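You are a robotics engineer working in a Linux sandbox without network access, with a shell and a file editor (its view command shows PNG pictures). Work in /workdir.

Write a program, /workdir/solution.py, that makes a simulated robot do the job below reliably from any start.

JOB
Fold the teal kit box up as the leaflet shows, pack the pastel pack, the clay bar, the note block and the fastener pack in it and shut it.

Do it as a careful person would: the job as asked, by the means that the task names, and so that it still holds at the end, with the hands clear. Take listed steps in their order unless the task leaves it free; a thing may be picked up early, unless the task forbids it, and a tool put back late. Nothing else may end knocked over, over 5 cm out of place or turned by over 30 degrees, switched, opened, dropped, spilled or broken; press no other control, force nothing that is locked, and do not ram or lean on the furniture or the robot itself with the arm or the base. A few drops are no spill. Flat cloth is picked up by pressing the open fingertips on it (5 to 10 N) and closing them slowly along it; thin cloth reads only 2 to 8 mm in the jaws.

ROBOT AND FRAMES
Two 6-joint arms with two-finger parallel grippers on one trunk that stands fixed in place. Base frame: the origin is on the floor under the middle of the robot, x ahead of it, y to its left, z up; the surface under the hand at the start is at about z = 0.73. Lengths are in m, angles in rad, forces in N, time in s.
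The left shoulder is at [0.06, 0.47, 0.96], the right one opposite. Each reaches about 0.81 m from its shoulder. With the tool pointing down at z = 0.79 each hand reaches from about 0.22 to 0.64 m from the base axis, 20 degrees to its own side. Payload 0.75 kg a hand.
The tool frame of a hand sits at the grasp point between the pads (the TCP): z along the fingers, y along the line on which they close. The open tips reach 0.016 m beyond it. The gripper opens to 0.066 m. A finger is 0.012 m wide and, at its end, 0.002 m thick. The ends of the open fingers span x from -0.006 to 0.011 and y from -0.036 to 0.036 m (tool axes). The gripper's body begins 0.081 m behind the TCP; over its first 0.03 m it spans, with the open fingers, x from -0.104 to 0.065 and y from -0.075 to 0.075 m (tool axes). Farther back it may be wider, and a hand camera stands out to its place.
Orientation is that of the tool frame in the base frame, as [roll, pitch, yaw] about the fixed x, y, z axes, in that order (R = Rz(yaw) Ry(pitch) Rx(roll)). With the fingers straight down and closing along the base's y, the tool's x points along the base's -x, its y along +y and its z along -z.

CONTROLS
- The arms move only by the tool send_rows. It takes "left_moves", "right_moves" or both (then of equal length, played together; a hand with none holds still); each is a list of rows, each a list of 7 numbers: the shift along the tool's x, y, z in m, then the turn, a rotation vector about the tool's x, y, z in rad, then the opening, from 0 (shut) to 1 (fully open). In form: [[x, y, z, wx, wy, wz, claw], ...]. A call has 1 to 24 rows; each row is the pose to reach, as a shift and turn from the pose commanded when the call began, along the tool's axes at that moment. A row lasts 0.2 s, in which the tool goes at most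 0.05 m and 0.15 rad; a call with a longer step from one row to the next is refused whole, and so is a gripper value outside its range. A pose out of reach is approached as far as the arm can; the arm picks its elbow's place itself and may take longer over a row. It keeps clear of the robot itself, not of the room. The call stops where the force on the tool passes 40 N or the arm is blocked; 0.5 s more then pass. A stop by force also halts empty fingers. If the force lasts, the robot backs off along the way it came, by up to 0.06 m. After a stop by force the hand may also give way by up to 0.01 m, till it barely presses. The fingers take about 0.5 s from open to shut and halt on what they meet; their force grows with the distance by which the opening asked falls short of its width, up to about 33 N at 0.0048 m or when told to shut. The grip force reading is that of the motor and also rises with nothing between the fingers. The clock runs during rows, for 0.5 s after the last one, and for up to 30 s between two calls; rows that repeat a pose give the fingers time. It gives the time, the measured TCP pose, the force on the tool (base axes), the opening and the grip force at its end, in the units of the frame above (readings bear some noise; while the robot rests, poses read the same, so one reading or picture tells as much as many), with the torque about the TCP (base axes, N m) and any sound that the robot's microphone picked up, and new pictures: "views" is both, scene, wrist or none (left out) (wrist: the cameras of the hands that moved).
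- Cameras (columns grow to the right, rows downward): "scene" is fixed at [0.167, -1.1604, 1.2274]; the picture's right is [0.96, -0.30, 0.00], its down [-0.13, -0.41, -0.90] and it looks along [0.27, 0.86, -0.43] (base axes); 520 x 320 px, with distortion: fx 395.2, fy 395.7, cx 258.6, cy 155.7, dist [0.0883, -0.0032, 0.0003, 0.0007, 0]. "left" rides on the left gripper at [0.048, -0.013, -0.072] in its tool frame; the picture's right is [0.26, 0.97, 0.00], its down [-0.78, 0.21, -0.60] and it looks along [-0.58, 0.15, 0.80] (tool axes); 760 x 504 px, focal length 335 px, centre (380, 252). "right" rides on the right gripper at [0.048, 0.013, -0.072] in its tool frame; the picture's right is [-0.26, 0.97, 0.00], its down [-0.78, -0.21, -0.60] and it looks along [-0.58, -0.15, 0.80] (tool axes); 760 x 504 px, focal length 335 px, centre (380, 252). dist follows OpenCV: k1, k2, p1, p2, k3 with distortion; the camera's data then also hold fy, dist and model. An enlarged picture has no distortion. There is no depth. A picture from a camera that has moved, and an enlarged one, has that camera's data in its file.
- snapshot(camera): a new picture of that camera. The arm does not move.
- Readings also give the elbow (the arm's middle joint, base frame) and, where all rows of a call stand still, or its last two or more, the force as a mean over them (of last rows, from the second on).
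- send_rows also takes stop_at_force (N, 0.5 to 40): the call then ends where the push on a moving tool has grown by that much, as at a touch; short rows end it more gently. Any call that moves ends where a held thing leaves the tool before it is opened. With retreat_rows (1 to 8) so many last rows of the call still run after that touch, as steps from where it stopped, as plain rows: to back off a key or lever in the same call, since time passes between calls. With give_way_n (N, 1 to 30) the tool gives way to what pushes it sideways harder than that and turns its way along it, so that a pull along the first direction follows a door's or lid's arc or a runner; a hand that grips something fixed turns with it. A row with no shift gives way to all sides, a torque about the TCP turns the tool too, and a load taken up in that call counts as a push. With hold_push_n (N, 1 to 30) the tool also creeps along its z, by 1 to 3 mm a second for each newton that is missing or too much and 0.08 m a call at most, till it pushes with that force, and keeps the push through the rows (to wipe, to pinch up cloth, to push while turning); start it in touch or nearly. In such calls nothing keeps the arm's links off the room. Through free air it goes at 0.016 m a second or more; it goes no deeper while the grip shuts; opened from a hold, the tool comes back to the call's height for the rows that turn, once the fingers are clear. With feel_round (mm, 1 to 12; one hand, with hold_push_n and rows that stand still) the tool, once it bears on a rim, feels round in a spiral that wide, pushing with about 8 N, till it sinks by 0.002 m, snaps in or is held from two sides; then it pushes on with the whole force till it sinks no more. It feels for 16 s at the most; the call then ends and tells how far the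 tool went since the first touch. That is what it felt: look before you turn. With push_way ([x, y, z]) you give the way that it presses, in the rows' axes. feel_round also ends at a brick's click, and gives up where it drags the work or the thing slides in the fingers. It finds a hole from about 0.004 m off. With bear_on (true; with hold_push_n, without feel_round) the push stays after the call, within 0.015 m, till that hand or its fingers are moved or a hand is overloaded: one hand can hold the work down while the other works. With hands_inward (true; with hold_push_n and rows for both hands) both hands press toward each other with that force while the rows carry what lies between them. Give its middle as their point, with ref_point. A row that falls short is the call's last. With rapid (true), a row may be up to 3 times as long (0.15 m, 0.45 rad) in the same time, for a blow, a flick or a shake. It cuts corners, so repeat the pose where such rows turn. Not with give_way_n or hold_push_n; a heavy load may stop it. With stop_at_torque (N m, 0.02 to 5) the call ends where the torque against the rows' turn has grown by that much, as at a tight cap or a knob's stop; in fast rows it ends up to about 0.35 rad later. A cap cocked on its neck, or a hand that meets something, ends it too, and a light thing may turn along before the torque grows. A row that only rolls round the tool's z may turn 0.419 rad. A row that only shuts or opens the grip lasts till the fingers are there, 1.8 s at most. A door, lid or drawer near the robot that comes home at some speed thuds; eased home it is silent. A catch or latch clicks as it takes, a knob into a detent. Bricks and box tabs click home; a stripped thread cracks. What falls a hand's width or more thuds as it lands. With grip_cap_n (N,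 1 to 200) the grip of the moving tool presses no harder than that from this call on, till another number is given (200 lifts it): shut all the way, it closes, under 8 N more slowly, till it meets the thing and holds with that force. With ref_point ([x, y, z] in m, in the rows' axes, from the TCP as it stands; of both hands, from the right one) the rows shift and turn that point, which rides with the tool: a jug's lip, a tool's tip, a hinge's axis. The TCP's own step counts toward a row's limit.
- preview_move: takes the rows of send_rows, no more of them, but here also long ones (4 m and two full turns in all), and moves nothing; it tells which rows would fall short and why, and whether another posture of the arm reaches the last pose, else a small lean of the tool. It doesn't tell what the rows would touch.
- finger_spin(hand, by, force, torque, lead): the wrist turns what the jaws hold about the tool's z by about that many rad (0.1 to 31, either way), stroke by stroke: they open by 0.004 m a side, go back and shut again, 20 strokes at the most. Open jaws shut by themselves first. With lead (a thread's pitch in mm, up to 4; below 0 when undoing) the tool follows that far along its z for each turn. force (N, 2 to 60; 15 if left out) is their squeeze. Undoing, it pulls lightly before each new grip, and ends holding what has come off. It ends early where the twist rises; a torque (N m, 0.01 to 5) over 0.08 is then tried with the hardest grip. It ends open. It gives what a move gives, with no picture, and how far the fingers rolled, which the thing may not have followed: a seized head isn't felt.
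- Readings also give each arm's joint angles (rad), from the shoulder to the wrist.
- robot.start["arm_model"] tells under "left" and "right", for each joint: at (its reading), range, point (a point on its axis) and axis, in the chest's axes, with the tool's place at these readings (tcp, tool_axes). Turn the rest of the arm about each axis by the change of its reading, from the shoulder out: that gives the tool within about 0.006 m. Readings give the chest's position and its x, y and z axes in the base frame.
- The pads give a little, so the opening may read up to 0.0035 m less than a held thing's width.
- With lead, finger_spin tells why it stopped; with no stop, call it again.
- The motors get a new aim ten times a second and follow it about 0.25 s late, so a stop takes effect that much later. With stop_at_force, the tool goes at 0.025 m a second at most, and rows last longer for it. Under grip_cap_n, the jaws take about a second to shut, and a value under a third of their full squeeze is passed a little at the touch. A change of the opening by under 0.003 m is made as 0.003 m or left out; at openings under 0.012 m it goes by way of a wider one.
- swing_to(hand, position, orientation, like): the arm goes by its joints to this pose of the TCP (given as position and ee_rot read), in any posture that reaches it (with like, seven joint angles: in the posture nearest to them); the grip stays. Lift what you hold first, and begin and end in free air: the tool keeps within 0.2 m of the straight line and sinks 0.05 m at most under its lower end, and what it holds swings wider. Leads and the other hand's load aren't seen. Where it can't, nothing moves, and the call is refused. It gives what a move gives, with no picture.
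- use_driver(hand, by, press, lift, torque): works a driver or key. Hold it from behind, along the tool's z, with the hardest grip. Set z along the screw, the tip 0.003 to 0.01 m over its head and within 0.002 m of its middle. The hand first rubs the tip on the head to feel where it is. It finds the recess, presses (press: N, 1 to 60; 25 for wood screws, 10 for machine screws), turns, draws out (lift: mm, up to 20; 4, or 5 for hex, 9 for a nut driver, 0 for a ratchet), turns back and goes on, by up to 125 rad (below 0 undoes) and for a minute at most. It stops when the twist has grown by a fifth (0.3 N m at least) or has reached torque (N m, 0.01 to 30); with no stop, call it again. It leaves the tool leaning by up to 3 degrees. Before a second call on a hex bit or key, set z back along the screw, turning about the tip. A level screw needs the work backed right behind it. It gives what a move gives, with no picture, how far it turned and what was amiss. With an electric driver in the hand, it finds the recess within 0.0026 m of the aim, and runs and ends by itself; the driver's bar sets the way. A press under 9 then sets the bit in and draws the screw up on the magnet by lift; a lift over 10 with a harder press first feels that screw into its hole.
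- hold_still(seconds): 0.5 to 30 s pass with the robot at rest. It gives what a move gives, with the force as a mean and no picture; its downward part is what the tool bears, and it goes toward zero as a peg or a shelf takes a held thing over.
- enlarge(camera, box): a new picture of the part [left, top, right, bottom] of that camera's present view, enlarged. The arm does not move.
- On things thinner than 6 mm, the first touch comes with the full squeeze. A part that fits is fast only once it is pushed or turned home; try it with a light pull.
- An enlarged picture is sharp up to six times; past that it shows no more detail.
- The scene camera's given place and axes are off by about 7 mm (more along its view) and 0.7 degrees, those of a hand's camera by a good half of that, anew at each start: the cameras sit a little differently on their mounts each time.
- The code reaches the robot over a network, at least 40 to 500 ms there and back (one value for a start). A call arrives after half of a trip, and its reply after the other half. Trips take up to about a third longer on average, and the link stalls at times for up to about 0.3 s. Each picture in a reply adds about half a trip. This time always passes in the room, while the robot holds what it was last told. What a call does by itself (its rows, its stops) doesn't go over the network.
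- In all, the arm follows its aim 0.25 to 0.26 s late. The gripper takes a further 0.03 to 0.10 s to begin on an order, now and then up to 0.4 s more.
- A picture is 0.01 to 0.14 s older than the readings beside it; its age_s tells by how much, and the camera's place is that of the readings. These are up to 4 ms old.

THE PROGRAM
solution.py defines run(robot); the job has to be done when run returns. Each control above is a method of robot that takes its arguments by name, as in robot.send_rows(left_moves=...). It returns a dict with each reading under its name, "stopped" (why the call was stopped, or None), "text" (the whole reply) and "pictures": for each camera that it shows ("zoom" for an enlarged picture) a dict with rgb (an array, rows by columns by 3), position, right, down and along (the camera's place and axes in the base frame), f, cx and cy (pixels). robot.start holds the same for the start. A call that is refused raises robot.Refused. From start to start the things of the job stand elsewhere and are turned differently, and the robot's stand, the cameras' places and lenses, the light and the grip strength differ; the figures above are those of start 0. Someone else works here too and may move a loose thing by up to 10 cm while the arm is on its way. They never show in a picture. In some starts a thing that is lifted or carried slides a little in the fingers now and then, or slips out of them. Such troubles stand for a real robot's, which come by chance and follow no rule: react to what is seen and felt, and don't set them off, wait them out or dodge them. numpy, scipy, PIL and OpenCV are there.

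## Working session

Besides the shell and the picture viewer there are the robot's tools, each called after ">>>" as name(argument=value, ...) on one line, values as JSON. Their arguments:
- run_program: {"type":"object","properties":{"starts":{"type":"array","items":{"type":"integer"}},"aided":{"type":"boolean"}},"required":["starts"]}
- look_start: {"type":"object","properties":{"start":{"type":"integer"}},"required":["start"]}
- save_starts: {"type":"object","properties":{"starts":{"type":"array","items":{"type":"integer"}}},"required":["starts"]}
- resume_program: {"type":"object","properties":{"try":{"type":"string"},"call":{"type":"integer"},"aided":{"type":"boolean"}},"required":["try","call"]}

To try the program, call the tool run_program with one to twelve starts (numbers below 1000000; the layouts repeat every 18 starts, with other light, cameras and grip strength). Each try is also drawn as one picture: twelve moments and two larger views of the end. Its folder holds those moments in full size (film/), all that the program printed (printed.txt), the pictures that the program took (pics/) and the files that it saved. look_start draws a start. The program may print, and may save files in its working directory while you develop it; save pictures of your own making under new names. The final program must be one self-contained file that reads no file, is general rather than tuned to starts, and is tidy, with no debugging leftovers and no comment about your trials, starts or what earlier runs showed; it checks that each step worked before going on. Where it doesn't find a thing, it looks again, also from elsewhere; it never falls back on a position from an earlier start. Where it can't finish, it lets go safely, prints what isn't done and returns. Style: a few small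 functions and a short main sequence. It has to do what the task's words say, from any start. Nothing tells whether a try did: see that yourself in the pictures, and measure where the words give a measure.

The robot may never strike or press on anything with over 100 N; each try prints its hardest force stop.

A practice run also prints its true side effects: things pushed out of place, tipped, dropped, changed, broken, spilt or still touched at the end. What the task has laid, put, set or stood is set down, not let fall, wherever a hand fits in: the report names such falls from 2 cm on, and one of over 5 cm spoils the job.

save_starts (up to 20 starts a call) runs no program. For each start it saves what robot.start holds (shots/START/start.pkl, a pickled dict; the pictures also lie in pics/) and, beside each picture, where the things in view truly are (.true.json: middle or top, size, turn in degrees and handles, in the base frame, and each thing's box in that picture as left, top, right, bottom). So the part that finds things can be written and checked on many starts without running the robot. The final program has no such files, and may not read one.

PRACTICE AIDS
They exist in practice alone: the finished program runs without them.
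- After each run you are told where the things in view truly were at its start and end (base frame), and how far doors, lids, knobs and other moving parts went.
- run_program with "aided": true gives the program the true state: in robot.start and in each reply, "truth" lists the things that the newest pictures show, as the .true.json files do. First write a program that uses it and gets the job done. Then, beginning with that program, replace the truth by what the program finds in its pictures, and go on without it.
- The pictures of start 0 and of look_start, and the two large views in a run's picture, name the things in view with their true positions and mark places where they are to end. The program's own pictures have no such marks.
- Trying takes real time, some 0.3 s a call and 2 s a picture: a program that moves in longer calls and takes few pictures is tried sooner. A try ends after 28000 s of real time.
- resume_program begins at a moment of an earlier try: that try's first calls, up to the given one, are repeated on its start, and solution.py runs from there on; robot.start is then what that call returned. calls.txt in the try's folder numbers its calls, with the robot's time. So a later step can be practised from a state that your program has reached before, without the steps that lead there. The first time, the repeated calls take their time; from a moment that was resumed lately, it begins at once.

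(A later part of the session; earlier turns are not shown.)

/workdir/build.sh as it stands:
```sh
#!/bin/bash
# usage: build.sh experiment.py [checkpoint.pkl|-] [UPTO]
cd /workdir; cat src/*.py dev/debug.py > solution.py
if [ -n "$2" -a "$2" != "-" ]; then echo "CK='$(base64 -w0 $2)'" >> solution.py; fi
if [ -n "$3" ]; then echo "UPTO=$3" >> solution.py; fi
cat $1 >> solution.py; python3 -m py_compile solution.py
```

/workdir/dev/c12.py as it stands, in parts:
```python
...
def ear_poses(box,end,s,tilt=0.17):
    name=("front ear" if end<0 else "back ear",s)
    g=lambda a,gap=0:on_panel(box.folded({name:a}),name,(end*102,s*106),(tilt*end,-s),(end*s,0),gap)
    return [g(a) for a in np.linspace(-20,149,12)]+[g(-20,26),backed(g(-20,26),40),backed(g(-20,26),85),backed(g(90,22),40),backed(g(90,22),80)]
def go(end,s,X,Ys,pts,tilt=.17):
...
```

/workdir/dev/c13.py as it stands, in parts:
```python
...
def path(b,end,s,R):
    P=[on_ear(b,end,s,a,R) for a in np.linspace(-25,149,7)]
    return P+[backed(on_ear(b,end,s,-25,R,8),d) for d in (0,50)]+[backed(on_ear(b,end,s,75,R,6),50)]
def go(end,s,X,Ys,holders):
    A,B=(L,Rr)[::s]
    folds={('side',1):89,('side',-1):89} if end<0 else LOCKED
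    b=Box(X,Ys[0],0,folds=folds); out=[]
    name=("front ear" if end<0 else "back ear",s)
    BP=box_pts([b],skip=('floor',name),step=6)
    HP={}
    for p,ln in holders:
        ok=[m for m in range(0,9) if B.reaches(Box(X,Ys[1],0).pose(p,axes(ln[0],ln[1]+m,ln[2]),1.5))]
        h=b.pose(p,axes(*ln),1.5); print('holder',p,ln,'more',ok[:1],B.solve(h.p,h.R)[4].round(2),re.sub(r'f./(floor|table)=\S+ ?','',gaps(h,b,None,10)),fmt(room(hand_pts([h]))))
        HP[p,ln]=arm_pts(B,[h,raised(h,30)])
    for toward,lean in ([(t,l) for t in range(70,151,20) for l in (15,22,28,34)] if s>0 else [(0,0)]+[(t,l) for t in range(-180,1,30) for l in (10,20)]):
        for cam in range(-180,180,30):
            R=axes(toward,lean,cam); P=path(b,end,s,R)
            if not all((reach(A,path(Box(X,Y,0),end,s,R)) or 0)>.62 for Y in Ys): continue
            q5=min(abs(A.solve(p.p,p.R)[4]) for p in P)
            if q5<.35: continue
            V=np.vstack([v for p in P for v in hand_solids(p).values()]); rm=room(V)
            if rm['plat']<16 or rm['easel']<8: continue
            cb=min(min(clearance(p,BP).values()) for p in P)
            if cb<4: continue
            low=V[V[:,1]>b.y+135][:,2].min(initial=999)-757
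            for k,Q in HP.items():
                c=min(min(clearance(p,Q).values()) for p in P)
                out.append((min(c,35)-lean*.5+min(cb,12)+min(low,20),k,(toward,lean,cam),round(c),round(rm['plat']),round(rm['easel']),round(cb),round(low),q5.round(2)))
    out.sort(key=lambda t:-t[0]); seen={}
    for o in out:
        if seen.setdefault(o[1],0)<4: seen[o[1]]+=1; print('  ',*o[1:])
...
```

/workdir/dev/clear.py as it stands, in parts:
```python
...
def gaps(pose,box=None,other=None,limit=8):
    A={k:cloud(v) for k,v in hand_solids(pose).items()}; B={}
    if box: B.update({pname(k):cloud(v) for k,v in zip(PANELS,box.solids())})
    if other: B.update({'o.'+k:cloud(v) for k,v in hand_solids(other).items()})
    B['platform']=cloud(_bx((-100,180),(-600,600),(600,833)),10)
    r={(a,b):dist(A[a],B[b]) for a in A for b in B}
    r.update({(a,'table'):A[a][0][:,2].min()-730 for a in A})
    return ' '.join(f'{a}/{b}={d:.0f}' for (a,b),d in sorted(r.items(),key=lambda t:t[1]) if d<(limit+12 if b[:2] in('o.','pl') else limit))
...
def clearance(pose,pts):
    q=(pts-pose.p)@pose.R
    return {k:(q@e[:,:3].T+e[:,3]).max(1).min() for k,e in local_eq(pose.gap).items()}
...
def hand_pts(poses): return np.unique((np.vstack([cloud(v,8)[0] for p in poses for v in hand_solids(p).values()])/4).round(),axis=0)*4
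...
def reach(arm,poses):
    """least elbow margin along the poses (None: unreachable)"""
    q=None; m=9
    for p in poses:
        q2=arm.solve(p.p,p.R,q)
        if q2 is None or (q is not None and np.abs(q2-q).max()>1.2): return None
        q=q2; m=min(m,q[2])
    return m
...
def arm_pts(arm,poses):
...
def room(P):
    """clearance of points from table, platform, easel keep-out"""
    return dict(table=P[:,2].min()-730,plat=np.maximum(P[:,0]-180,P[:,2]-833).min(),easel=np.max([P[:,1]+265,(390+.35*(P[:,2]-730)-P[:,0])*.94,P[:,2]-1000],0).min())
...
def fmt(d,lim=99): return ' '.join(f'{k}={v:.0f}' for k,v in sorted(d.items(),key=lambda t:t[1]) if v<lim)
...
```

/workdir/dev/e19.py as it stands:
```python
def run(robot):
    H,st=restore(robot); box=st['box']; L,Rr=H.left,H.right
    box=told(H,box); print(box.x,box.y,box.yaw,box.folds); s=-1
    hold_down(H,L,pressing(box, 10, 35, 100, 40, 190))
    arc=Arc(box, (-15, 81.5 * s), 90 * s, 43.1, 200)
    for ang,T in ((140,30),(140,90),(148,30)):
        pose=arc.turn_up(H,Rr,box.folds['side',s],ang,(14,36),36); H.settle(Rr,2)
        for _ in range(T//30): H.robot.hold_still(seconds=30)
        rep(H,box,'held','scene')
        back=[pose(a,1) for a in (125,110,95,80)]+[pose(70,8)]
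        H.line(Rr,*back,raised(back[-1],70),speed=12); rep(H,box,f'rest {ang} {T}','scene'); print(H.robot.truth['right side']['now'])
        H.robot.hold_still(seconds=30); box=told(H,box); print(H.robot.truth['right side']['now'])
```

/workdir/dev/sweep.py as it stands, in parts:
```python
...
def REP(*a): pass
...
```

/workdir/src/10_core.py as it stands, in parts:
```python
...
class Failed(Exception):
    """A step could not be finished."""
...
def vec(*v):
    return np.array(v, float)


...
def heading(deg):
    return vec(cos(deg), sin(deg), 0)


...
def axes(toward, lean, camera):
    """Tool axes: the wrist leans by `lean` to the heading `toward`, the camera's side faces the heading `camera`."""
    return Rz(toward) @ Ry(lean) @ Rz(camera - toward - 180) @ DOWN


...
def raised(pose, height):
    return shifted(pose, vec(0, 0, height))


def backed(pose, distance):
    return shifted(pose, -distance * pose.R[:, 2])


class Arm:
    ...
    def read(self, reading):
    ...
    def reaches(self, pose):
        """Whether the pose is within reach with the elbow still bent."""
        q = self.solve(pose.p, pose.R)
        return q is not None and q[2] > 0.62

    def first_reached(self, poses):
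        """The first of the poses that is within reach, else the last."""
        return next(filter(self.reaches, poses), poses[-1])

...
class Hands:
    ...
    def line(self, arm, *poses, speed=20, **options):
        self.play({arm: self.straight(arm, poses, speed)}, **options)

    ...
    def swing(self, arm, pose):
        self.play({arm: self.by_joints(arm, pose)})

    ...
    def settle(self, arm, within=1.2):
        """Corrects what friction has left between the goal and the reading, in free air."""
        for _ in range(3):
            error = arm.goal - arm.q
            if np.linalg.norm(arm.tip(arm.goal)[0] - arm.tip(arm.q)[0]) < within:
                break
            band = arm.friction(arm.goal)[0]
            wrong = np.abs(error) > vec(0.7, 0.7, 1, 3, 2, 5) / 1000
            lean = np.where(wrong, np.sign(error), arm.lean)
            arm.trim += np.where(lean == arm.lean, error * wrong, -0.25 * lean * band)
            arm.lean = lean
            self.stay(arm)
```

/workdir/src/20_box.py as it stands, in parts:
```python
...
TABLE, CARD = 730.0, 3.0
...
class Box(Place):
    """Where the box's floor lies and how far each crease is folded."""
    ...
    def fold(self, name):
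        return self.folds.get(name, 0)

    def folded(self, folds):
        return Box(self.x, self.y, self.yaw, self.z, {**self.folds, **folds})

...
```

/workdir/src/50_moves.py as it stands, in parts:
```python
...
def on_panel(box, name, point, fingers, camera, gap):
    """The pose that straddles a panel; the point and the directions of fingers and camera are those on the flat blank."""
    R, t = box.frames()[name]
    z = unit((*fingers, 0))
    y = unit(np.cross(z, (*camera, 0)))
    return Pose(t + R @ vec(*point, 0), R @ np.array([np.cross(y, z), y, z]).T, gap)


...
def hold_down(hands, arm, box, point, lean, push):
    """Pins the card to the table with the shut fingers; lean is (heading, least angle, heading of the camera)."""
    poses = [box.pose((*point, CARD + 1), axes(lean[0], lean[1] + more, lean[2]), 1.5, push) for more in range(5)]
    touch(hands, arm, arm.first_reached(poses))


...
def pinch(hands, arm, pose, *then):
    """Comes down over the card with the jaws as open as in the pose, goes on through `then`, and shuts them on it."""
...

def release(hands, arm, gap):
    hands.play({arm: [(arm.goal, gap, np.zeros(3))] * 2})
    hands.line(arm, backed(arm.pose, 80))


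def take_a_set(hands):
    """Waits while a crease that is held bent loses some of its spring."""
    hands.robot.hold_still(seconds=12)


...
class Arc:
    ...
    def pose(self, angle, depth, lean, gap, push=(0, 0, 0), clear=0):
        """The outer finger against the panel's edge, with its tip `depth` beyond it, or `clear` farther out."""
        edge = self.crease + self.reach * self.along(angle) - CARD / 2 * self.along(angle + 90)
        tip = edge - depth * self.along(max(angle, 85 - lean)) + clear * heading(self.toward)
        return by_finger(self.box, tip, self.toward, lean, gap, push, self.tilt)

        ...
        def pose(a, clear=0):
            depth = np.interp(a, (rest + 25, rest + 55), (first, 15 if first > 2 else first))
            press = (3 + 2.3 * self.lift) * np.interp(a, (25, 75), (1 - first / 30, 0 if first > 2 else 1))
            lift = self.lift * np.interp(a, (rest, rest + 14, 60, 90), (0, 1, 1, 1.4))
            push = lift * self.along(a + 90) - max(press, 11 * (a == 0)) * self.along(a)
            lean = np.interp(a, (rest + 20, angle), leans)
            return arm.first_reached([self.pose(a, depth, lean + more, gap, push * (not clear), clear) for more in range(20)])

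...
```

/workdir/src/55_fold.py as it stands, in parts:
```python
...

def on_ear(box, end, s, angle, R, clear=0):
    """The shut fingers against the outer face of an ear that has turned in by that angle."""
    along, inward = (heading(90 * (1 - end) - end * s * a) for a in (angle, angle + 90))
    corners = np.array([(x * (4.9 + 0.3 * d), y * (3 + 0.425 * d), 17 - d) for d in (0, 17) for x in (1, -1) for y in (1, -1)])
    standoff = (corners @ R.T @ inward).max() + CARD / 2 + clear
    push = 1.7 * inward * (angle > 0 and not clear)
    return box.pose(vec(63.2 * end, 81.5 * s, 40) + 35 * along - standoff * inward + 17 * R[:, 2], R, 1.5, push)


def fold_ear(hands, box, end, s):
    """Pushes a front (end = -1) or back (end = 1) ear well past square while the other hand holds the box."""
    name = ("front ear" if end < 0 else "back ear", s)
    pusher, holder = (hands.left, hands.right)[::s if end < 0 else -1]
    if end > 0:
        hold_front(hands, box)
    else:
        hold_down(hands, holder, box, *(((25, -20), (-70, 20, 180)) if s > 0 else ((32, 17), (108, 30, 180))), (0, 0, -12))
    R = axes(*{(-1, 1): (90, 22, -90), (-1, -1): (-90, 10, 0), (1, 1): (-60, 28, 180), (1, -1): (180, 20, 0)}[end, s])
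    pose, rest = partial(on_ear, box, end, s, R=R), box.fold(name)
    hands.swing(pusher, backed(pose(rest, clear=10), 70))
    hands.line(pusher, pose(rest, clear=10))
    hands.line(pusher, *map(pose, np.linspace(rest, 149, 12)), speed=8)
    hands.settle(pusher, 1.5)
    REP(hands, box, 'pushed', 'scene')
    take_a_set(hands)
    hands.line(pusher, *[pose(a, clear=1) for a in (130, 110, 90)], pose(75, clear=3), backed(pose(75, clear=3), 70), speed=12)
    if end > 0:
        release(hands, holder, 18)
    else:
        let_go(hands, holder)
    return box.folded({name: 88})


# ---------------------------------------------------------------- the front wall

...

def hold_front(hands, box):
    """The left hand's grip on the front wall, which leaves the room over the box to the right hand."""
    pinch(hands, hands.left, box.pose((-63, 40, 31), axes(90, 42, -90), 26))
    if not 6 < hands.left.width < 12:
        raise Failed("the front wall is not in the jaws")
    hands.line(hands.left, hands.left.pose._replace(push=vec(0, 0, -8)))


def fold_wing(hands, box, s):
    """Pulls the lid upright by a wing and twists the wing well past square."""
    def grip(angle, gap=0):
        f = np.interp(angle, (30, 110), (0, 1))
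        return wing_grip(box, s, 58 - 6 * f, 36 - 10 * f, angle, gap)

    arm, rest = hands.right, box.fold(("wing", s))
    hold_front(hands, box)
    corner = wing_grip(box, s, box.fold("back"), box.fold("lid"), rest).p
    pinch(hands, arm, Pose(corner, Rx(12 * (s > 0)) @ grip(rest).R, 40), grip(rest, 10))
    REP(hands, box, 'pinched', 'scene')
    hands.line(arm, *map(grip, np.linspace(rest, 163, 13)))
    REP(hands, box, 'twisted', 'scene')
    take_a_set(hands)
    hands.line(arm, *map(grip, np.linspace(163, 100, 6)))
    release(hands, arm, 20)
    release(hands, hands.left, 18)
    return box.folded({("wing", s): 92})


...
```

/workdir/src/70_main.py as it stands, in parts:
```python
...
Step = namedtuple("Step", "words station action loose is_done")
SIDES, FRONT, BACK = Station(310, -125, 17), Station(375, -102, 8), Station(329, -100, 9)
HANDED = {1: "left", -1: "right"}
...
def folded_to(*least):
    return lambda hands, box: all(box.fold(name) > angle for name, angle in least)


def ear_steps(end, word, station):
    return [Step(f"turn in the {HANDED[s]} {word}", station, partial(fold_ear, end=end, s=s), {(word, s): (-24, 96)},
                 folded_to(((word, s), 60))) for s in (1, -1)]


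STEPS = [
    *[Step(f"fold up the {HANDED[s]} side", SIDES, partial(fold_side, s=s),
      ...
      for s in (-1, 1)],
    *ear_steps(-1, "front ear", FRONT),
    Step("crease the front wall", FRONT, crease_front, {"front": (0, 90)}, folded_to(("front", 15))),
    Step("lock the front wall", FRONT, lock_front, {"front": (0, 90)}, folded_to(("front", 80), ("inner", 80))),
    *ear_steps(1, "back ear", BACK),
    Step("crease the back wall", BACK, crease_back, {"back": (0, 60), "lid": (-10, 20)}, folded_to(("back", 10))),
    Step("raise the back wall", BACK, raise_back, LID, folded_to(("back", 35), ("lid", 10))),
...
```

```bash
cd /workdir && python3 - <<'E'
s=open('dev/c13.py').read(); s=s[:s.index('k=int(')]
s=s.replace('for l in (15,22,28,34)','for l in (24,28,32)').replace('range(70,151,20)','range(90,131,10)').replace('q5<.35','q5<.3').replace('cb<4','cb<-2')
s+='''go(1,1,333,(-102,-134),[((-30,-35,4),(-90,10,180)),((-35,-30,4),(-90,15,-90)),((-35,-30,4),(-90,15,0)),((-61,-50,48),(-90,20,-90))])
b=Box(333,-166,0)
for t in (100,110,120,130):
  print(t,[(l,reach(L,path(b,1,1,axes(t,l,0)))) for l in (24,28,32,36)])
'''
open('dev/c13.py','w').write(s)
E
python3 dev/c13.py > /tmp/c12_0.txt &
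cat > dev/c14.py <<'E'
s=open('/workdir/dev/c12.py').read(); exec(s[:s.index('k=int(')])
for end,s_,X,p,lns in ((-1,1,379,(140,92,4),[(t,l,c) for t in (105,115) for l in (28,36) for c in (-150,-120,150)]),(-1,-1,379,(140,92,4),[(110,30,-150)]),(1,-1,333,(-63,40,31),[(90,42,-90)])):
    b=Box(X,-104,0,folds={('side',1):89,('side',-1):89,('back ear',1):-18}); P=arm_pts(Rr,ear_poses(b,end,s_)); print(fmt(room(P)))
    for ln in lns:
        h=b.pose(p,axes(*ln),1.5); V=hand_pts([h])
        print(ln,[L.reaches(Box(X,Y,0).pose(p,axes(*ln),1.5)) for Y in (-110,-150)],round(min(clearance(h,P).values())),'low',V[V[:,1]>b.y+120][:,2].min()-757,re.sub(r'f./(LLW|lid|table)=\S+ ?','',gaps(h,b,None,8)))
E
python3 dev/c14.py; wait; cat /tmp/c12_0.txt
```

```text
table=26 plat=43
(105, 28, -150) [np.True_, False] 52 low -5.0 
(105, 28, -120) [np.True_, False] 39 low -5.0 f+/LBE=4 
(105, 28, 150) [np.True_, False] 30 low -5.0 f-/LBE=5
(105, 36, -150) [np.True_, False] 52 low -13.0 
(105, 36, -120) [np.True_, False] 43 low -13.0 f+/LBE=6
(105, 36, 150) [np.True_, False] 27 low -9.0 f-/LBE=5
(115, 28, -150) [np.True_, False] 50 low -5.0 f+/LBE=8
(115, 28, -120) [np.True_, False] 39 low -5.0 f+/LBE=3 
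(115, 28, 150) [np.True_, False] 23 low -5.0 f-/LBE=2 
(115, 36, -150) [np.True_, np.True_] 50 low -13.0 f+/LBE=8
(115, 36, -120) [np.True_, np.True_] 43 low -13.0 f+/LBE=4
(115, 36, 150) [np.True_, np.True_] 24 low -9.0 f-/LBE=3
table=26 easel=37 plat=47
(110, 30, -150) [np.True_, False] 77 low -5.0 
easel=-1 table=26 plat=96
(90, 42, -90) [np.True_, np.True_] 36 low 19.0 f-/LS=1 f+/LS=2 f+/LFE=3 f-/LFE=4 rail/platform=14
holder (-30, -35, 4) (-90, 10, 180) more [0] 0.52 f-/inner=8 f-/top=10 f-/RS=10 f+/inner=10 table=2 plat=60 easel=69
holder (-35, -30, 4) (-90, 15, -90) more [0] 0.43 f+/inner=1 f+/top=2 f+/RFE=4 f+/front=6 table=2 plat=44 easel=89
holder (-35, -30, 4) (-90, 15, 0) more [0] 0.42 f+/inner=-0 f+/top=1 f-/inner=2 f+/RFE=3 f-/top=3 f+/front=5 f-/RFE=7 f-/front=7 f+/RS=9 mount/platform=13 table=2 plat=12 easel=85
holder (-61, -50, 48) (-90, 20, -90) more [0] 0.41 f+/top=-0 f-/top=0 f-/inner=1 f+/inner=1 f+/front=2 f+/RFE=3 f-/RFE=3 f-/front=5 rail/platform=21 plat=23 table=46 easel=81
   ((-61, -50, 48), (-90, 20, -90)) (90, 24, 0) 50 86 167 7 39 0.73
   ((-61, -50, 48), (-90, 20, -90)) (100, 24, -180) 44 126 166 7 38 0.66
   ((-61, -50, 48), (-90, 20, -90)) (90, 24, -90) 53 118 182 7 39 0.73
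   ((-61, -50, 48), (-90, 20, -90)) (100, 24, 0) 39 77 166 6 37 0.64
   ((-35, -30, 4), (-90, 15, 0)) (90, 24, -90) 33 118 182 7 39 0.73
   ((-35, -30, 4), (-90, 15, 0)) (90, 28, -90) 37 118 189 5 36 0.67
   ((-35, -30, 4), (-90, 15, 0)) (100, 24, -90) 31 111 181 6 37 0.64
   ((-35, -30, 4), (-90, 15, 0)) (90, 28, 90) 30 118 161 8 39 0.69
   ((-30, -35, 4), (-90, 10, 180)) (90, 24, -90) 28 118 182 7 39 0.73
   ((-30, -35, 4), (-90, 10, 180)) (90, 28, -90) 28 118 189 5 36 0.67
   ((-35, -30, 4), (-90, 15, -90)) (90, 24, -90) 24 118 182 7 39 0.73
   ((-30, -35, 4), (-90, 10, 180)) (90, 28, -180) 26 132 174 6 36 0.69
   ((-35, -30, 4), (-90, 15, -90)) (90, 28, -180) 26 132 174 6 36 0.69
   ((-30, -35, 4), (-90, 10, 180)) (90, 24, 0) 21 86 167 7 39 0.73
   ((-35, -30, 4), (-90, 15, -90)) (90, 28, -90) 24 118 189 5 36 0.67
   ((-35, -30, 4), (-90, 15, -90)) (100, 24, -180) 19 126 166 7 38 0.66
100 [(24, None), (28, None), (32, np.float64(0.7011372804978173)), (36, np.float64(0.8194479247021886))]
110 [(24, None), (28, np.float64(0.626652074783782)), (32, np.float64(0.777161729463782)), (36, np.float64(0.8903452579957689))]
120 [(24, None), (28, np.float64(0.6599728798556577)), (32, np.float64(0.8059616449001341)), (36, np.float64(0.9177165458028549))]
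130 [(24, None), (28, np.float64(0.6381330051319265)), (32, np.float64(0.7864638478537287)), (36, np.float64(0.898687489582825))]
```

```bash
cd /workdir && cat > dev/ed.py <<'E'
def sub(f,a,b,n=1):
    f='/workdir/src/'+f; s=open(f).read(); assert s.count(a)==n,(f,a,s.count(a)); open(f,'w').write(s.replace(a,b))
def between(f,a,b,new):
    f='/workdir/src/'+f; s=open(f).read(); i=s.index(a); j=s.index(b,i) if b else len(s); open(f,'w').write(s[:i]+new+s[j:])
E
python3 - <<'E'
exec(open('dev/ed.py').read())
between('55_fold.py','def hold_front(','def fold_wing','')
between('55_fold.py','def on_ear(','# ---------------------------------------------------------------- the front wall','''def twist_ear(hands, box, end, s):
    """Twists a front (end = -1) or back (end = 1) ear well past square while the left hand holds the box."""
    def grip(angle, gap=0):
        return on_panel(box.folded({name: angle}), name, (end * 102, s * 106), (0.17 * end, -s), (end * s, 0), gap)

    name = ("front ear" if end < 0 else "back ear", s)
    if end < 0:
        hold_down(hands, hands.left, box, (138, 92), (115, 28, -150), (0, 0, -10))
    else:
        hold_front(hands, hands.left, box)
    pinch(hands, hands.right, grip(box.fold(name), 26))
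    REP(hands, box, 'pinched')
    hands.line(hands.right, *map(grip, np.linspace(box.fold(name), 149, 12)))
    REP(hands, box, 'twisted', 'scene')
    take_a_set(hands)
    hands.line(hands.right, *map(grip, np.linspace(149, 90, 6)))
    release(hands, hands.right, 22)
    release(hands, hands.left, 18 * (end > 0))
    return box.folded({name: 88})


def push_ear(hands, box):
    """Pushes the left back ear well past square with the shut fingers, as two hands have no room to twist it."""
    def against(angle, lean, clear):
        R, inward = axes(108, lean, -90), heading(-angle - 90)
        flank = np.array([(x * (4.9 + 0.3 * d), y * (3 + 0.425 * d), 20 - d) for d in (0, 20) for x in (1, -1) for y in (1, -1)])
        standoff = (flank @ R.T @ inward).max() + CARD / 2 + clear
        tip = vec(63.2, 81.5, 38) + 36 * heading(-angle) - standoff * inward + 20 * R[:, 2]
        return box.pose(tip, R, 1.5, 1.6 * inward * (angle > 0 and not clear))

    def pose(angle, clear=0):
        return hands.left.first_reached([against(angle, lean, clear) for lean in range(26, 37)])

    rest = box.fold(("back ear", 1))
    hold_front(hands, hands.right, box)
    hands.swing(hands.left, raised(pose(rest, 9), 70))
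    hands.line(hands.left, pose(rest, 9))
    hands.line(hands.left, *map(pose, np.linspace(rest, 149, 12)), speed=8)
    REP(hands, box, 'pushed')
    hands.settle(hands.left, 1.5)
    REP(hands, box, 'pushed', 'scene')
    take_a_set(hands)
    hands.line(hands.left, pose(130, 1), pose(110, 1), pose(90, 1), pose(75, 3), backed(pose(75, 3), 70), speed=12)
    release(hands, hands.right, 26)
    return box.folded({("back ear", 1): 88})


''')
sub('55_fold.py','hold_front(hands, box)','hold_front(hands, hands.left, box)',3)
sub('50_moves.py','def release(','''def hold_front(hands, arm, box):
    """Holds the box by its locked front wall, leaning aside to leave the room over it to the other hand."""
    pinch(hands, arm, box.pose((-63, 40 * arm.side, 31), axes(90 * arm.side, 42 if arm.side > 0 else 20, -90), 26))
    if not 6 < arm.width < 12:
        raise Failed("the front wall is not in the jaws")
    hands.line(arm, arm.pose._replace(push=vec(0, 0, -8)))


def release(''')
sub('50_moves.py','for more in range(5)]','for more in range(11)]')
sub('10_core.py','''            if np.linalg.norm(arm.tip(arm.goal)[0] - arm.tip(arm.q)[0]) < within:
''','''            if not within < np.linalg.norm(arm.tip(arm.goal)[0] - arm.tip(arm.q)[0]) < 14:
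''')
sub('10_core.py','between the goal and the reading, in free air.','between the goal and the reading, unless the hand is held back.')
between('70_main.py','def ear_steps','STEPS = [','''def ear_step(name, station, action):
    return Step(f"turn in the {HANDED[name[1]]} {name[0]}", station, action, {name: (-24, 96)}, folded_to((name, 76)))


''')
sub('70_main.py','''    *ear_steps(-1, "front ear", FRONT),
''','''    *[ear_step(("front ear", s), FRONT, partial(twist_ear, end=-1, s=s)) for s in (1, -1)],
''')
sub('70_main.py','''    *ear_steps(1, "back ear", BACK),
''','''    ear_step(("back ear", 1), BACK, push_ear),
    ear_step(("back ear", -1), BACK, partial(twist_ear, end=1, s=-1)),
''')
E
python3 dev/sweep.py "[1,7,9]" "[2,3,6,7]"; ./build.sh dev/full.py runs/062_start7/ck_2.pkl
```

```text
--- layout 1 edge -56 easel -402
2 turn in the left front ear :  at 379,-149
6 turn in the left back ear :  at 333,-166
--- layout 7 edge 45 easel -298
2 turn in the left front ear :  at 379,-104
6 turn in the left back ear :  at 333,-102
--- layout 9 edge -17 easel -347
2 turn in the left front ear :  at 379,-110
6 turn in the left back ear :  at 333,-134
```

>>> resume_program(try="runs/062_start7", call=184, aided=true)

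```text
start 7: the program ran to its end; ended at 1830 s after 678 calls; force stops 0; side effects: none; picture: runs/063_start7/film.png
truly, at the start (base frame, m): teal kit box middle [0.335, -0.153, 0.731], turned -84.0 degrees; pastel pack middle [0.423, 0.202, 0.747], turned -82.0 degrees; teal kit box inside top [0.337, -0.152, 0.733], turned -84.0 degrees; clay bar middle [0.333, 0.19, 0.748], turned -82.0 degrees; note block middle [0.436, 0.1, 0.747], turned -82.0 degrees; fastener pack middle [0.347, 0.088, 0.748], turned -82.0 degrees; school goods board middle [0.384, 0.151, 0.734], turned -82.0 degrees; teal kit box left front ear middle [0.235, -0.06, 0.731], turned to -0.0 degrees (shut 90.0, open 0.0); teal kit box left side middle [0.325, -0.05, 0.731], turned to 0.0 degrees (shut 90.0, open 0.0); teal kit box front wall middle [0.248, -0.162, 0.731], turned to -0.0 degrees (shut 90.0, open 0.0); teal kit box wall top middle [0.223, -0.164, 0.731], turned to -0.0 degrees (shut 90.0, open 0.0); teal kit box inner wall middle [0.198, -0.167, 0.731], turned to -0.0 degrees (shut 90.0, open 0.0); teal kit box left back ear middle [0.412, -0.041, 0.731], turned to 0.0 degrees (shut 90.0, open 0.0); teal kit box left lid wing middle [0.499, -0.042, 0.731], turned to 0.0 degrees (shut 90.0, open 0.0); teal kit box back wall middle [0.423, -0.143, 0.731], turned to -0.0 degrees (shut 90.0, open 0.0); teal kit box right front ear middle [0.256, -0.265, 0.731], turned to -0.0 degrees (shut 90.0, open 0.0)
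truly, at the end (base frame, m): teal kit box middle [0.32, -0.102, 0.731], turned -90.0 degrees; pastel pack middle [0.353, -0.077, 0.741], turned -91.0 degrees; teal kit box inside top [0.322, -0.102, 0.733], turned -90.0 degrees; clay bar middle [0.299, -0.071, 0.742], turned -89.0 degrees; note block middle [0.348, -0.148, 0.741], turned -88.0 degrees; fastener pack middle [0.306, -0.144, 0.742], turned -87.0 degrees; teal kit box wall top middle [0.257, -0.102, 0.775], turned to 82.4 degrees (shut 90.0, open 0.0); teal kit box lid middle [0.328, -0.102, 0.777], turned to 90.6 degrees (shut 90.0, open 0.0); teal kit box lid flap middle [0.265, -0.102, 0.763], turned to 88.3 degrees (shut 90.0, open 0.0); teal kit box left lid wing middle [0.324, -0.025, 0.761], turned to 90.9 degrees (shut 90.0, open 0.0); teal kit box inner wall middle [0.261, -0.102, 0.754], turned to 96.5 degrees (shut 90.0, open 0.0); teal kit box front wall middle [0.254, -0.102, 0.753], turned to 89.4 degrees (shut 90.0, open 0.0); teal kit box left side middle [0.32, -0.02, 0.753], turned to 89.8 degrees (shut 90.0, open 0.0); teal kit box right front ear middle [0.257, -0.155, 0.752], turned to 89.6 degrees (shut 90.0, open 0.0); teal kit box left back ear middle [0.384, -0.044, 0.753], turned to 89.3 degrees (shut 90.0, open 0.0); teal kit box right lid wing middle [0.324, -0.178, 0.761], turned to 92.0 degrees (shut 90.0, open 0.0)
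truly, parts that move: teal kit box left front ear turns from 90 (shut) to 0 (open) degrees: -0 at the start, -27.9 to 148.8 on the way, 89.5 at the end; teal kit box left side turns from 90 (shut) to 0 (open) degrees: 0 at the start, 0 to 146.1 on the way, 89.8 at the end; teal kit box front wall turns from 90 (shut) to 0 (open) degrees: -0 at the start, -0.1 to 90.6 on the way, 89.4 at the end; teal kit box wall top turns from 90 (shut) to 0 (open) degrees: -0 at the start, -0 to 98.2 on the way, 82.4 at the end; teal kit box inner wall turns from 90 (shut) to 0 (open) degrees: -0 at the start, -0.6 to 109.8 on the way, 96.5 at the end; teal kit box left back ear turns from 90 (shut) to 0 (open) degrees: 0 at the start, -27.9 to 154.4 on the way, 89.3 at the end; teal kit box left lid wing turns from 90 (shut) to 0 (open) degrees: 0 at the start, -0.5 to 153.3 on the way, 90.9 at the end; teal kit box back wall turns from 90 (shut) to 0 (open) degrees: -0 at the start, -1.3 to 90.6 on the way, 86.8 at the end
42] pack the fastener pack:  box(-6 -3 -1 y-0 t0)
  spot25 right fastener pack 306.1 -139.6 0.3 732.4 [-2.7  5.8]
checkpoint 16 at call 745
== 16 pack the clay bar
  bring 322.1 -97.2 -4.6 to 329 -100
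  fit18: 332.1 -97.4 1.4  n=354/444
  bring 332.1 -97.4 1.4 to 329 -100
  spot26 left clay bar 339.2 193.4 7.4 741.4 [0.8 0.7]
  spot27 left clay bar 338.1 192.9 7.5 741.4 [0.7 1. ]
[775] gripped:  box(-6 -3 -1 y-0 t0) |l 14 274 15 e -1 0 -1 F 0 1 4 w29.4 g7
  spot28 left clay bar 308.2 -67.9 71.5 792.5 [27.2  7.2]
  spot29 left clay bar 338.8 -92.8 1.5 792.5 [-28.1 -50.7]
  spot30 left clay bar 337.6 -51.9 8.7 792.5 [-29.4 -69.3]
[783] set:  box(-6 -3 -1 y-0 t0) |l -22 16 9 e -2 2 0 F -4 11 6 w29.4 g7
  fit19: 329.5 -97.1 1.9  n=323/424
[795] pack the clay bar:  box(-6 -2 -1 y0 t0)
  spot31 right clay bar 307.9 -66.8 1.8 735.4 [ 1.3 -0.1]
checkpoint 17 at call 798
== 17 shut the lid
  bring 329.5 -97.1 1.9 to 329 -100
[818] turned: lid=38 box(-4 -4 -1 y0 t0) |l -61 38 30 e 2 -2 -1 F 0 2 11 w8.6 g33
[820] half: lid=53 box(-4 -4 -1 y0 t0) |l -61 38 30 e 2 -2 -1 F -0 2 12 w8.6 g33 |r -48 -16 118 e -3 -1 -1 F 4 5 -1 w65.9 g0
[831] stop: back=91 lid=54 box(-6 -3 -1 y-1 t0) |l 83 26 32 e 1 1 -1 F 9 -8 -5 w1.0 g0 |r -52 -16 107 e 1 -1 2 F 2 3 -0 w65.9 g0
[833] tuck: back=88 lid=58 flap=76 box(-11 -4 -1 y-4 t0) |l 83 26 32 e 1 1 -1 F 7 -7 -4 w1.0 g0 |r -38 -14 102 e -2 1 1 F -5 -4 4 w34.2 g1
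[835] tuck: lid=63 flap=91 box(-10 -4 -1 y-3 t0) |l 83 27 33 e 1 2 -0 F 4 -2 -4 w0.6 g0 |r -36 -14 88 e -3 1 0 F -1 -0 5 w40.6 g1
[837] tuck: lid=68 flap=117 box(-9 -4 -1 y-3 t0) |l 81 26 33 e -1 1 -0 F 8 -4 -3 w0.6 g0 |r -28 -17 74 e -0 -1 0 F -2 -0 3 w44.2 g2
[839] tuck: lid=74 flap=115 box(-9 -5 -1 y-2 t0) |l 82 26 34 e -0 1 1 F 7 -5 -3 w0.6 g0 |r -27 -16 64 e 1 -0 1 F -3 -1 6 w48.6 g1
[841] tuck: lid=82 flap=109 box(-8 -5 -1 y-2 t0) |l 82 26 35 e -0 1 2 F 7 -5 -3 w0.6 g0 |r -27 -16 55 e 0 -0 1 F -1 -1 5 w52.2 g3
[843] tuck: flap=95 box(-9 -5 -1 y-2 t0) |l 80 25 35 e -2 0 2 F -2 1 -1 w1.0 g0 |r -33 -17 55 e 2 -2 -2 F -3 -5 4 w62.4 g0
[845] tuck: back=90 lid=85 box(-9 -5 -1 y-2 t0) |l 80 25 35 e -2 -0 2 F -1 1 -0 w1.0 g0 |r -36 -17 55 e 1 -1 -1 F -3 -4 4 w65.9 g0
[847] tuck: lid=88 flap=92 box(-9 -5 -1 y-2 t0) |l 80 25 36 e -2 -0 3 F -0 0 0 w1.0 g0 |r -37 -17 52 e 1 -2 -2 F -3 -3 2 w65.9 g0
  fit20: 326.1 -100.2 -0.1 back=87 lid=91 RS=94 n=391/447
[860] shut the lid: back=87 LBE=89 lid=91 flap=88 box(-6 -2 -1 y0 t0)
checkpoint 18 at call 860
steps 18 failed tries 1 real s 852
```

View /workdir/runs/063_start7/film.png

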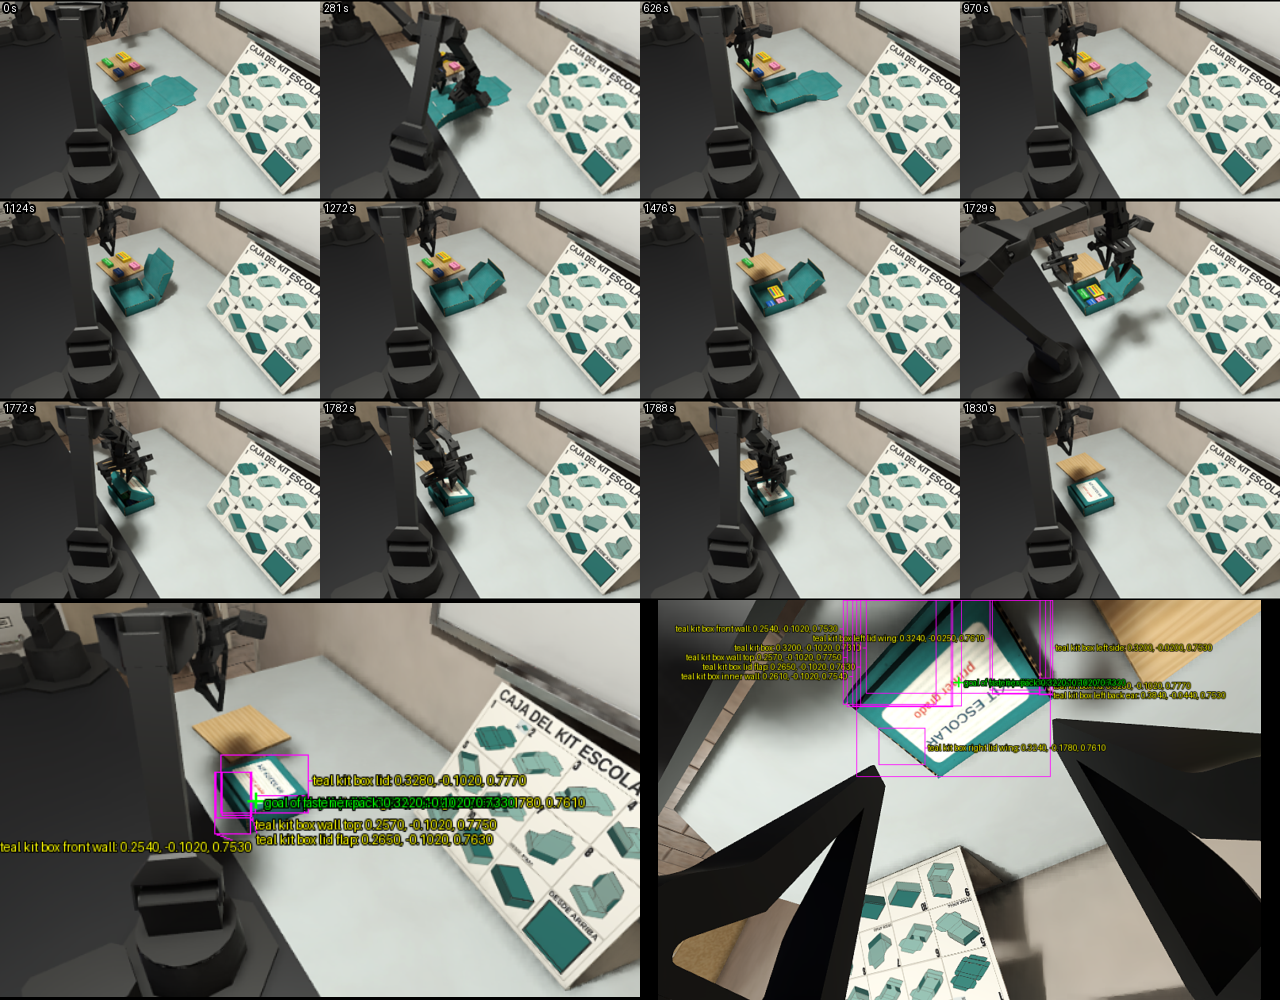

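```bash
cd /workdir; mkdir -p old/src_063 && cp src/*.py old/src_063/; sed -n '1,/checkpoint 16/p' runs/063_start7/log.txt | cut -c1-210 | grep -v -E "^checkpoint"
```

```text
== 2 turn in the left front ear
  bring 321.4 -129.7 4.0 to 375 -102
  fit1: 376.6 -104.7 0.3  n=274/354
  bring 376.6 -104.7 0.3 to 375 -102
  appeared 5
[213] pinched: LBE=-13 LFE=-10 LS=91 RBE=-16 RFE=-16? RS=88? box(-5 -2 -0 y-0 t0) |l 138 91 2 e -0 -1 -2 F -5 5 15 w1.0 g0 |r -102 88 25 e -0 -1 -1 F -1 -4 3 w1.9 g33
[216] twisted: LFE=148 box(-5 -3 -0 y-0 t0) |l 138 91 2 e -0 -1 -2 F -4 3 14 w0.6 g0 |r -28 59 26 e 2 -2 -0 F 2 2 -3 w1.9 g33
  fit2: 375.6 -103.5 -0.7 LFE=88 n=280/348
[230] turn in the left front ear: LFE=89 LS=87 box(-5 -2 -0 y-0 t0)
== 3 turn in the right front ear
  bring 375.6 -103.5 -0.7 to 375 -102
[242] pinched:  box(-4 -2 -0 y-0 t0) |l 137 90 2 e -1 -2 -2 F -8 9 17 w1.3 g0 |r -100 -93 26 e -0 -1 -0 F 3 -1 6 w1.9 g33
[245] twisted: RFE=148 RS=90 box(-4 -2 -0 y-1 t0) |l 138 89 2 e -0 -3 -2 F -1 3 14 w1.0 g0 |r -27 -59 27 e 3 2 1 F 2 1 0 w1.9 g33
  fit3: 377.0 -105.1 -1.6 RFE=88 n=290/349
[259] turn in the right front ear: RFE=88 box(-5 -3 -0 y-0 t0)
== 4 crease the front wall
  bring 377.0 -105.1 -1.6 to 375 -102
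[275] tipped: front=54 box(-32 -4 54 y-0 t54) |l -84 -16 5 e -2 -1 1 F -5 10 26 w1.0 g0 |r -24 -84 94 e 1 -2 -3 F 7 6 -10 w1.9 g33
  fit4: 380.0 -105.8 -1.7 front=29 n=291/348
[290] crease the front wall: front=30 box(-6 -2 -0 y-0 t0)
== 5 lock the front wall
  bring 380.0 -105.8 -1.7 to 375 -102
  appeared 5
[306] turned: front=74 RS=88 top=2 box(5 1 -1 y5 t0) |l 44 19 3 e 6 4 -1 F 4 3 26 w0.6 g0 |r -42 -45 78 e -16 -1 -7 F -18 -9 6 w65.9 g1
[313] (89, 10, 10): front=54 inner=23 top=24 box(9 1 -1 y7 t0) |l 47 20 2 e 9 5 -2 F 1 7 29 w0.3 g0 |r -95 -39 72 e -14 0 -4 F -15 -9 3 w48.0 g0
[315] (89, 30, 13): front=84 inner=15 top=19 box(10 1 -1 y7 t0) |l 47 20 2 e 9 5 -2 F -1 8 29 w0.0 g0 |r -67 -38 69 e 3 1 1 F -3 -0 3 w60.2 g0
[317] (88, 50, 13): front=91 RFE=90 top=24 box(10 1 -1 y7 t0) |l 47 20 3 e 9 5 -1 F 1 6 27 w0.0 g0 |r -63 -41 55 e -1 -2 -3 F -4 -5 8 w60.2 g0
[319] (87, 67, 13): inner=20 top=48 box(10 1 -1 y7 t0) |l 47 20 3 e 9 5 -1 F -0 7 28 w0.0 g0 |r -57 -40 47 e 2 -0 -0 F -1 -3 10 w60.8 g1
[321] (87, 84, 13): front=89 inner=18 top=89 box(9 1 -1 y7 t0) |l 47 20 3 e 9 5 -1 F -0 8 28 w0.0 g0 |r -55 -40 34 e 2 -0 -2 F 1 -3 8 w60.8 g2
[323] (88, 96, 17): inner=34 LS=90 RS=90 top=98 box(9 1 -1 y7 t0) |l 47 20 3 e 9 5 -1 F 1 7 28 w0.0 g0 |r -55 -39 26 e 2 0 1 F 3 -0 11 w61.1 g2
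[329] squeezed: inner=110 top=70 box(2 -2 -1 y3 t0) |l 41 15 3 e 3 0 -1 F 1 5 27 w0.0 g0 |r -53 -46 7 e 9 -4 0 F 9 4 -7 w8.6 g33
   ! 339 heard: click, click
[342] press 18 clicks 1: front=91 inner=99 top=81 box(-6 -2 -0 y1 t0) |l -61 23 49 e -2 -2 -2 F -5 7 23 w1.0 g0 |r -62 -43 8 e -0 -1 1 F 3 3 -8 w9.0 g7
[345] press 26 clicks 1: inner=92 top=89 box(-6 -3 -1 y1 t0) |l -60 22 48 e -1 -3 -3 F -2 3 32 w1.0 g0 |r -62 -43 8 e -0 -1 1 F 1 1 -4 w9.0 g7
  fit5: 379.5 -106.2 -1.3 front=90 LS=93 n=312/387
[357] lock the front wall: inner=87 top=92 box(-5 -2 -0 y0 t0)
== 6 turn in the left back ear
  bring 379.5 -106.2 -1.3 to 329 -100
  fit6: 335.6 -103.0 -0.1  n=302/370
  bring 335.6 -103.0 -0.1 to 329 -100
[388] pushed: inner=89 LBE=151 box(-6 -0 -1 y0 t0) |l 44 40 22 e 1 -1 2 F 7 -8 -3 w1.3 g0 |r -63 -39 32 e -0 1 1 F -1 -1 11 w8.6 g33
[390] pushed: LBE=154 box(-6 -0 -1 y0 t0) |l 42 41 21 e -0 0 1 F 7 -9 -2 w1.3 g0 |r -63 -39 32 e -0 1 1 F -1 -2 11 w8.6 g33
  fit7: 335.2 -101.1 0.3 LBE=95 n=314/384
[403] turn in the left back ear: LBE=92 box(-5 -2 -0 y-0 t0)
== 7 turn in the right back ear
  bring 335.2 -101.1 0.3 to 329 -100
[417] pinched:  box(-4 -2 -1 y1 t0) |l -62 37 30 e 1 -3 -1 F 1 1 10 w8.6 g34 |r 102 -90 27 e 1 0 1 F -2 -0 3 w1.9 g33
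[420] twisted: RBE=149 RS=92 box(-4 -2 -0 y1 t0) |l -62 36 30 e 1 -4 -1 F -1 2 10 w8.6 g33 |r 33 -61 26 e 3 -1 1 F 7 3 -4 w1.9 g33
  fit8: 335.5 -101.4 0.8 RBE=93 n=288/396
[435] turn in the right back ear: RBE=89 top=89 box(-5 -2 -1 y0 t0)
== 8 crease the back wall
  bring 335.5 -101.4 0.8 to 329 -100
[447] tipped: back=46 inner=92 lid=6 box(26 0 56 y0 t52) |r 9 -40 121 e -1 2 1 F -8 -5 4 w8.6 g33
  fit9: 334.8 -101.5 0.9 back=16 lid=6 n=292/361
[458] crease the back wall: back=20 lid=0 top=87 box(-6 -1 -1 y0 t0)
== 9 raise the back wall
  bring 334.8 -101.5 0.9 to 329 -100
[471] turned: back=91 lid=14 box(-6 -3 -1 y-1 t0) |l -17 12 5 e -2 -0 1 F -3 7 28 w1.9 g0 |r 24 -96 138 e -1 -1 -0 F 8 4 -2 w40.3 g1
[474] pinched: lid=7 box(-6 -4 -1 y-1 t0) |l -17 11 5 e -2 -1 1 F -3 8 28 w1.9 g0 |r 54 -103 138 e -1 -0 0 F 3 1 0 w1.9 g33
  fit10: 334.3 -103.4 -0.3 back=47 lid=26 n=294/394
[488] raise the back wall: back=47 lid=25 box(-5 -3 -1 y0 t0)
== 10 fold the right wing
  bring 334.3 -103.4 -0.3 to 329 -100
[504] pinched: inner=94 lid=31 box(-5 -4 -0 y0 t0) |l -62 39 31 e 1 -1 0 F -1 3 12 w8.6 g33 |r 83 -104 129 e 0 -1 -3 F 4 3 -1 w1.9 g33
[507] twisted: back=55 lid=14 flap=-26 RLW=154 box(-5 -5 1 y-1 t1) |l -62 39 31 e 1 -1 0 F -1 4 14 w8.6 g33 |r 111 -57 129 e 6 -5 1 F -8 -13 -1 w3.8 g33
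  fit11: 333.4 -104.7 -0.8 back=47 lid=18 RLW=98 n=320/421
[522] fold the right wing: back=47 lid=19 flap=1 RLW=92 top=85 box(-5 -2 -1 y-0 t0)
== 11 fold the left wing
  bring 333.4 -104.7 -0.8 to 329 -100
[537] pinched: back=60 lid=33 box(-4 -3 -1 y1 t0) |l -62 39 30 e 1 -1 -1 F 0 1 11 w8.6 g32 |r 83 103 130 e 0 -0 -2 F -6 -9 -0 w1.9 g33
[540] twisted: LLW=153 lid=12 flap=-27 box(-5 -3 -0 y1 t1) |l -63 38 30 e -0 -2 -1 F -0 -1 8 w8.6 g33 |r 105 58 132 e 0 6 3 F -4 2 1 w3.8 g33
  fit12: 333.2 -106.5 -1.2 back=48 lid=17 LLW=93 n=311/418
[555] fold the left wing: back=47 LLW=92 lid=19 flap=1 box(-6 -2 -1 y0 t0)
== 12 fold the flap
  bring 333.2 -106.5 -1.2 to 329 -100
[571] pinched: inner=97 lid=31 box(-3 -3 -0 y0 t0) |l -61 39 30 e 2 -1 -1 F -1 5 12 w8.6 g33
[573] twisted: back=-0 lid=13 flap=125 box(-3 -3 -1 y0 t0) |l -61 39 30 e 2 -1 -1 F 0 3 11 w8.6 g33 |r 222 -9 38 e 2 1 4 F 3 1 4 w1.9 g33
  fit13: 331.5 -104.7 -2.4 back=15 lid=19 flap=68 n=338/425
[587] fold the flap: back=14 lid=20 flap=66 top=83 box(-6 -2 -1 y-1 t0)
== 13 pack the note block
  bring 331.5 -104.7 -2.4 to 329 -100
  spot1 left note block 441.1 103.3 7.8 741.4 [1.5 2.9]
  spot2 left note block 441.6 103.2 7.5 741.4 [1.8 2. ]
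[601] gripped:  box(-6 -2 -1 y-1 t0) |l 101 220 16 e 1 -2 -0 F -2 1 2 w37.4 g7
  spot3 left note block 349.8 -147.7 87.5 797.6 [16.5 25.1]
  spot4 left note block 332.5 -166.6 87.2 797.6 [-33.9 -34.5]
[610] set:  box(-6 -2 -1 y-1 t0) |l 28 -37 15 e 4 -3 6 F 1 -1 3 w37.4 g7
  fit14: 331.4 -104.6 -2.4  n=333/428
[622] pack the note block:  box(-5 -2 -1 y-1 t0)
  spot5 right note block 355.1 -151.3 88.6 735.4 [1.7 4.3]
== 14 pack the pastel pack
  bring 331.4 -104.6 -2.4 to 329 -100
  spot6 left pastel pack 428.4 205.1 7.4 741.4 [2.7 3.4]
  spot7 left pastel pack 427.5 206.0 7.3 741.4 [1.8 3.1]
[636] gripped:  box(-5 -2 -1 y-1 t0) |l 86 293 14 e -1 1 -2 F -1 0 3 w45.4 g6
  spot8 left pastel pack 365.9 -79.0 87.3 794.2 [13.7  3.8]
[642] set:  box(-5 -2 -1 y-1 t0) |l 28 4 9 e -1 -2 0 F -4 5 2 w45.4 g7
  fit15: 331.9 -104.4 -2.5 RS=97 n=339/416
[654] pack the pastel pack:  box(-6 -3 -1 y-1 t0)
  spot9 right pastel pack 359.9 -80.9 87.6 735.4 [1.9 2.2]
== 15 pack the fastener pack
  bring 331.9 -104.4 -2.5 to 329 -100
  spot10 left fastener pack 352.3 92.4 7.7 741.4 [0.9 0.9]
  spot11 left fastener pack 352.3 90.5 7.3 741.4 [1.2 1.2]
[668] gripped:  box(-6 -3 -1 y-1 t0) |l 9 206 14 e -1 1 -2 F -0 1 3 w31.4 g4
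  spot12 left fastener pack 305.5 -142.9 89.4 793.5 [29.1 11.9]
  spot13 left fastener pack 341.5 -175.4 85.9 793.5 [-30.  -37.7]
  spot14 left fastener pack 333.9 -174.4 12.6 793.5 [-31.6 -49.3]
[674] set:  box(-6 -3 -1 y-1 t0) |l -21 -33 10 e -1 -2 1 F -8 15 4 w31.4 g4
  fit16: 330.6 -104.6 -2.4  n=338/422
[686] pack the fastener pack:  box(-6 -2 -1 y-1 t0)
  spot15 right fastener pack 317.1 -147.9 89.9 735.4 [-14.7   5. ]
  spot16 right fastener pack 344.6 -76.0 87.2 732.4 [-29.4   4. ]
  bring 330.6 -104.6 -2.4 to 329 -100
  spot17 right fastener pack 322.0 -154.0 76.7 735.4 [-22.9  -5.8]
  spot18 right fastener pack 344.2 -75.3 87.3 732.4 [-29.4  -4. ]
  spot19 right fastener pack 313.3 -122.3 81.9 735.4 [-28.2 -27.4]
  spot20 right fastener pack 308.8 -137.2 87.9 735.4 [  1.3 -12.3]
  spot21 right fastener pack 342.8 -67.5 87.2 732.4 [-29.5 -16.7]
  spot22 right fastener pack 313.2 -188.0 88.6 732.4 [-28.6 -25. ]
  spot23 right fastener pack 308.4 -147.4 88.0 735.4 [2.5 2.3]
  spot24 left fastener pack 308.6 -148.3 87.7 735.4 [1.9 1.9]
[729] gripped:  box(-7 -2 -1 y-1 t0) |l -8 -39 20 e 13 -5 10 F 5 -6 18 w35.5 g4
  FAILED pack the fastener pack the fastener pack has slipped out
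  fit17: 322.1 -97.2 -4.6  n=332/401
[742] pack the fastener pack:  box(-6 -3 -1 y-0 t0)
  spot25 right fastener pack 306.1 -139.6 0.3 732.4 [-2.7  5.8]
```

```bash
cd /workdir && grep -n "38" dev/e20.py dev/e19.py old/src_ctx7/50*.py | head; cd runs/063_start7; python3 - <<'E'
import glob,re
f=sorted(glob.glob('pics/*.png')); print(len(f),[x[5:-4] for x in f[18:50]])
E
```

```text
dev/e20.py:8:    hold_down(H,L,pressing(box,170,93,115,38,205,10))
dev/e20.py:15:    hold_down(H,L,pressing(box,38,12,100,32,10)._replace(push=vec(-2,0,-21)))
old/src_ctx7/50_fold.py:82:        back = [arc.turn_up(hands, pusher, 0, 42, (9, 9), 56)(38, 16)]
161 ['300_left', '304_scene', '315_scene', '327_right', '330_right', '331_scene', '332_left', '336_scene', '347_scene', '354_right', '356_right', '358_right', '360_right', '362_right', '364_right', '370_right', '384_left', '387_left', '395_right', '399_right', '400_scene', '401_left', '407_scene', '415_right', '418_right', '419_scene', '420_left', '424_scene', '433_scene', '442_right', '445_right', '446_scene']
```

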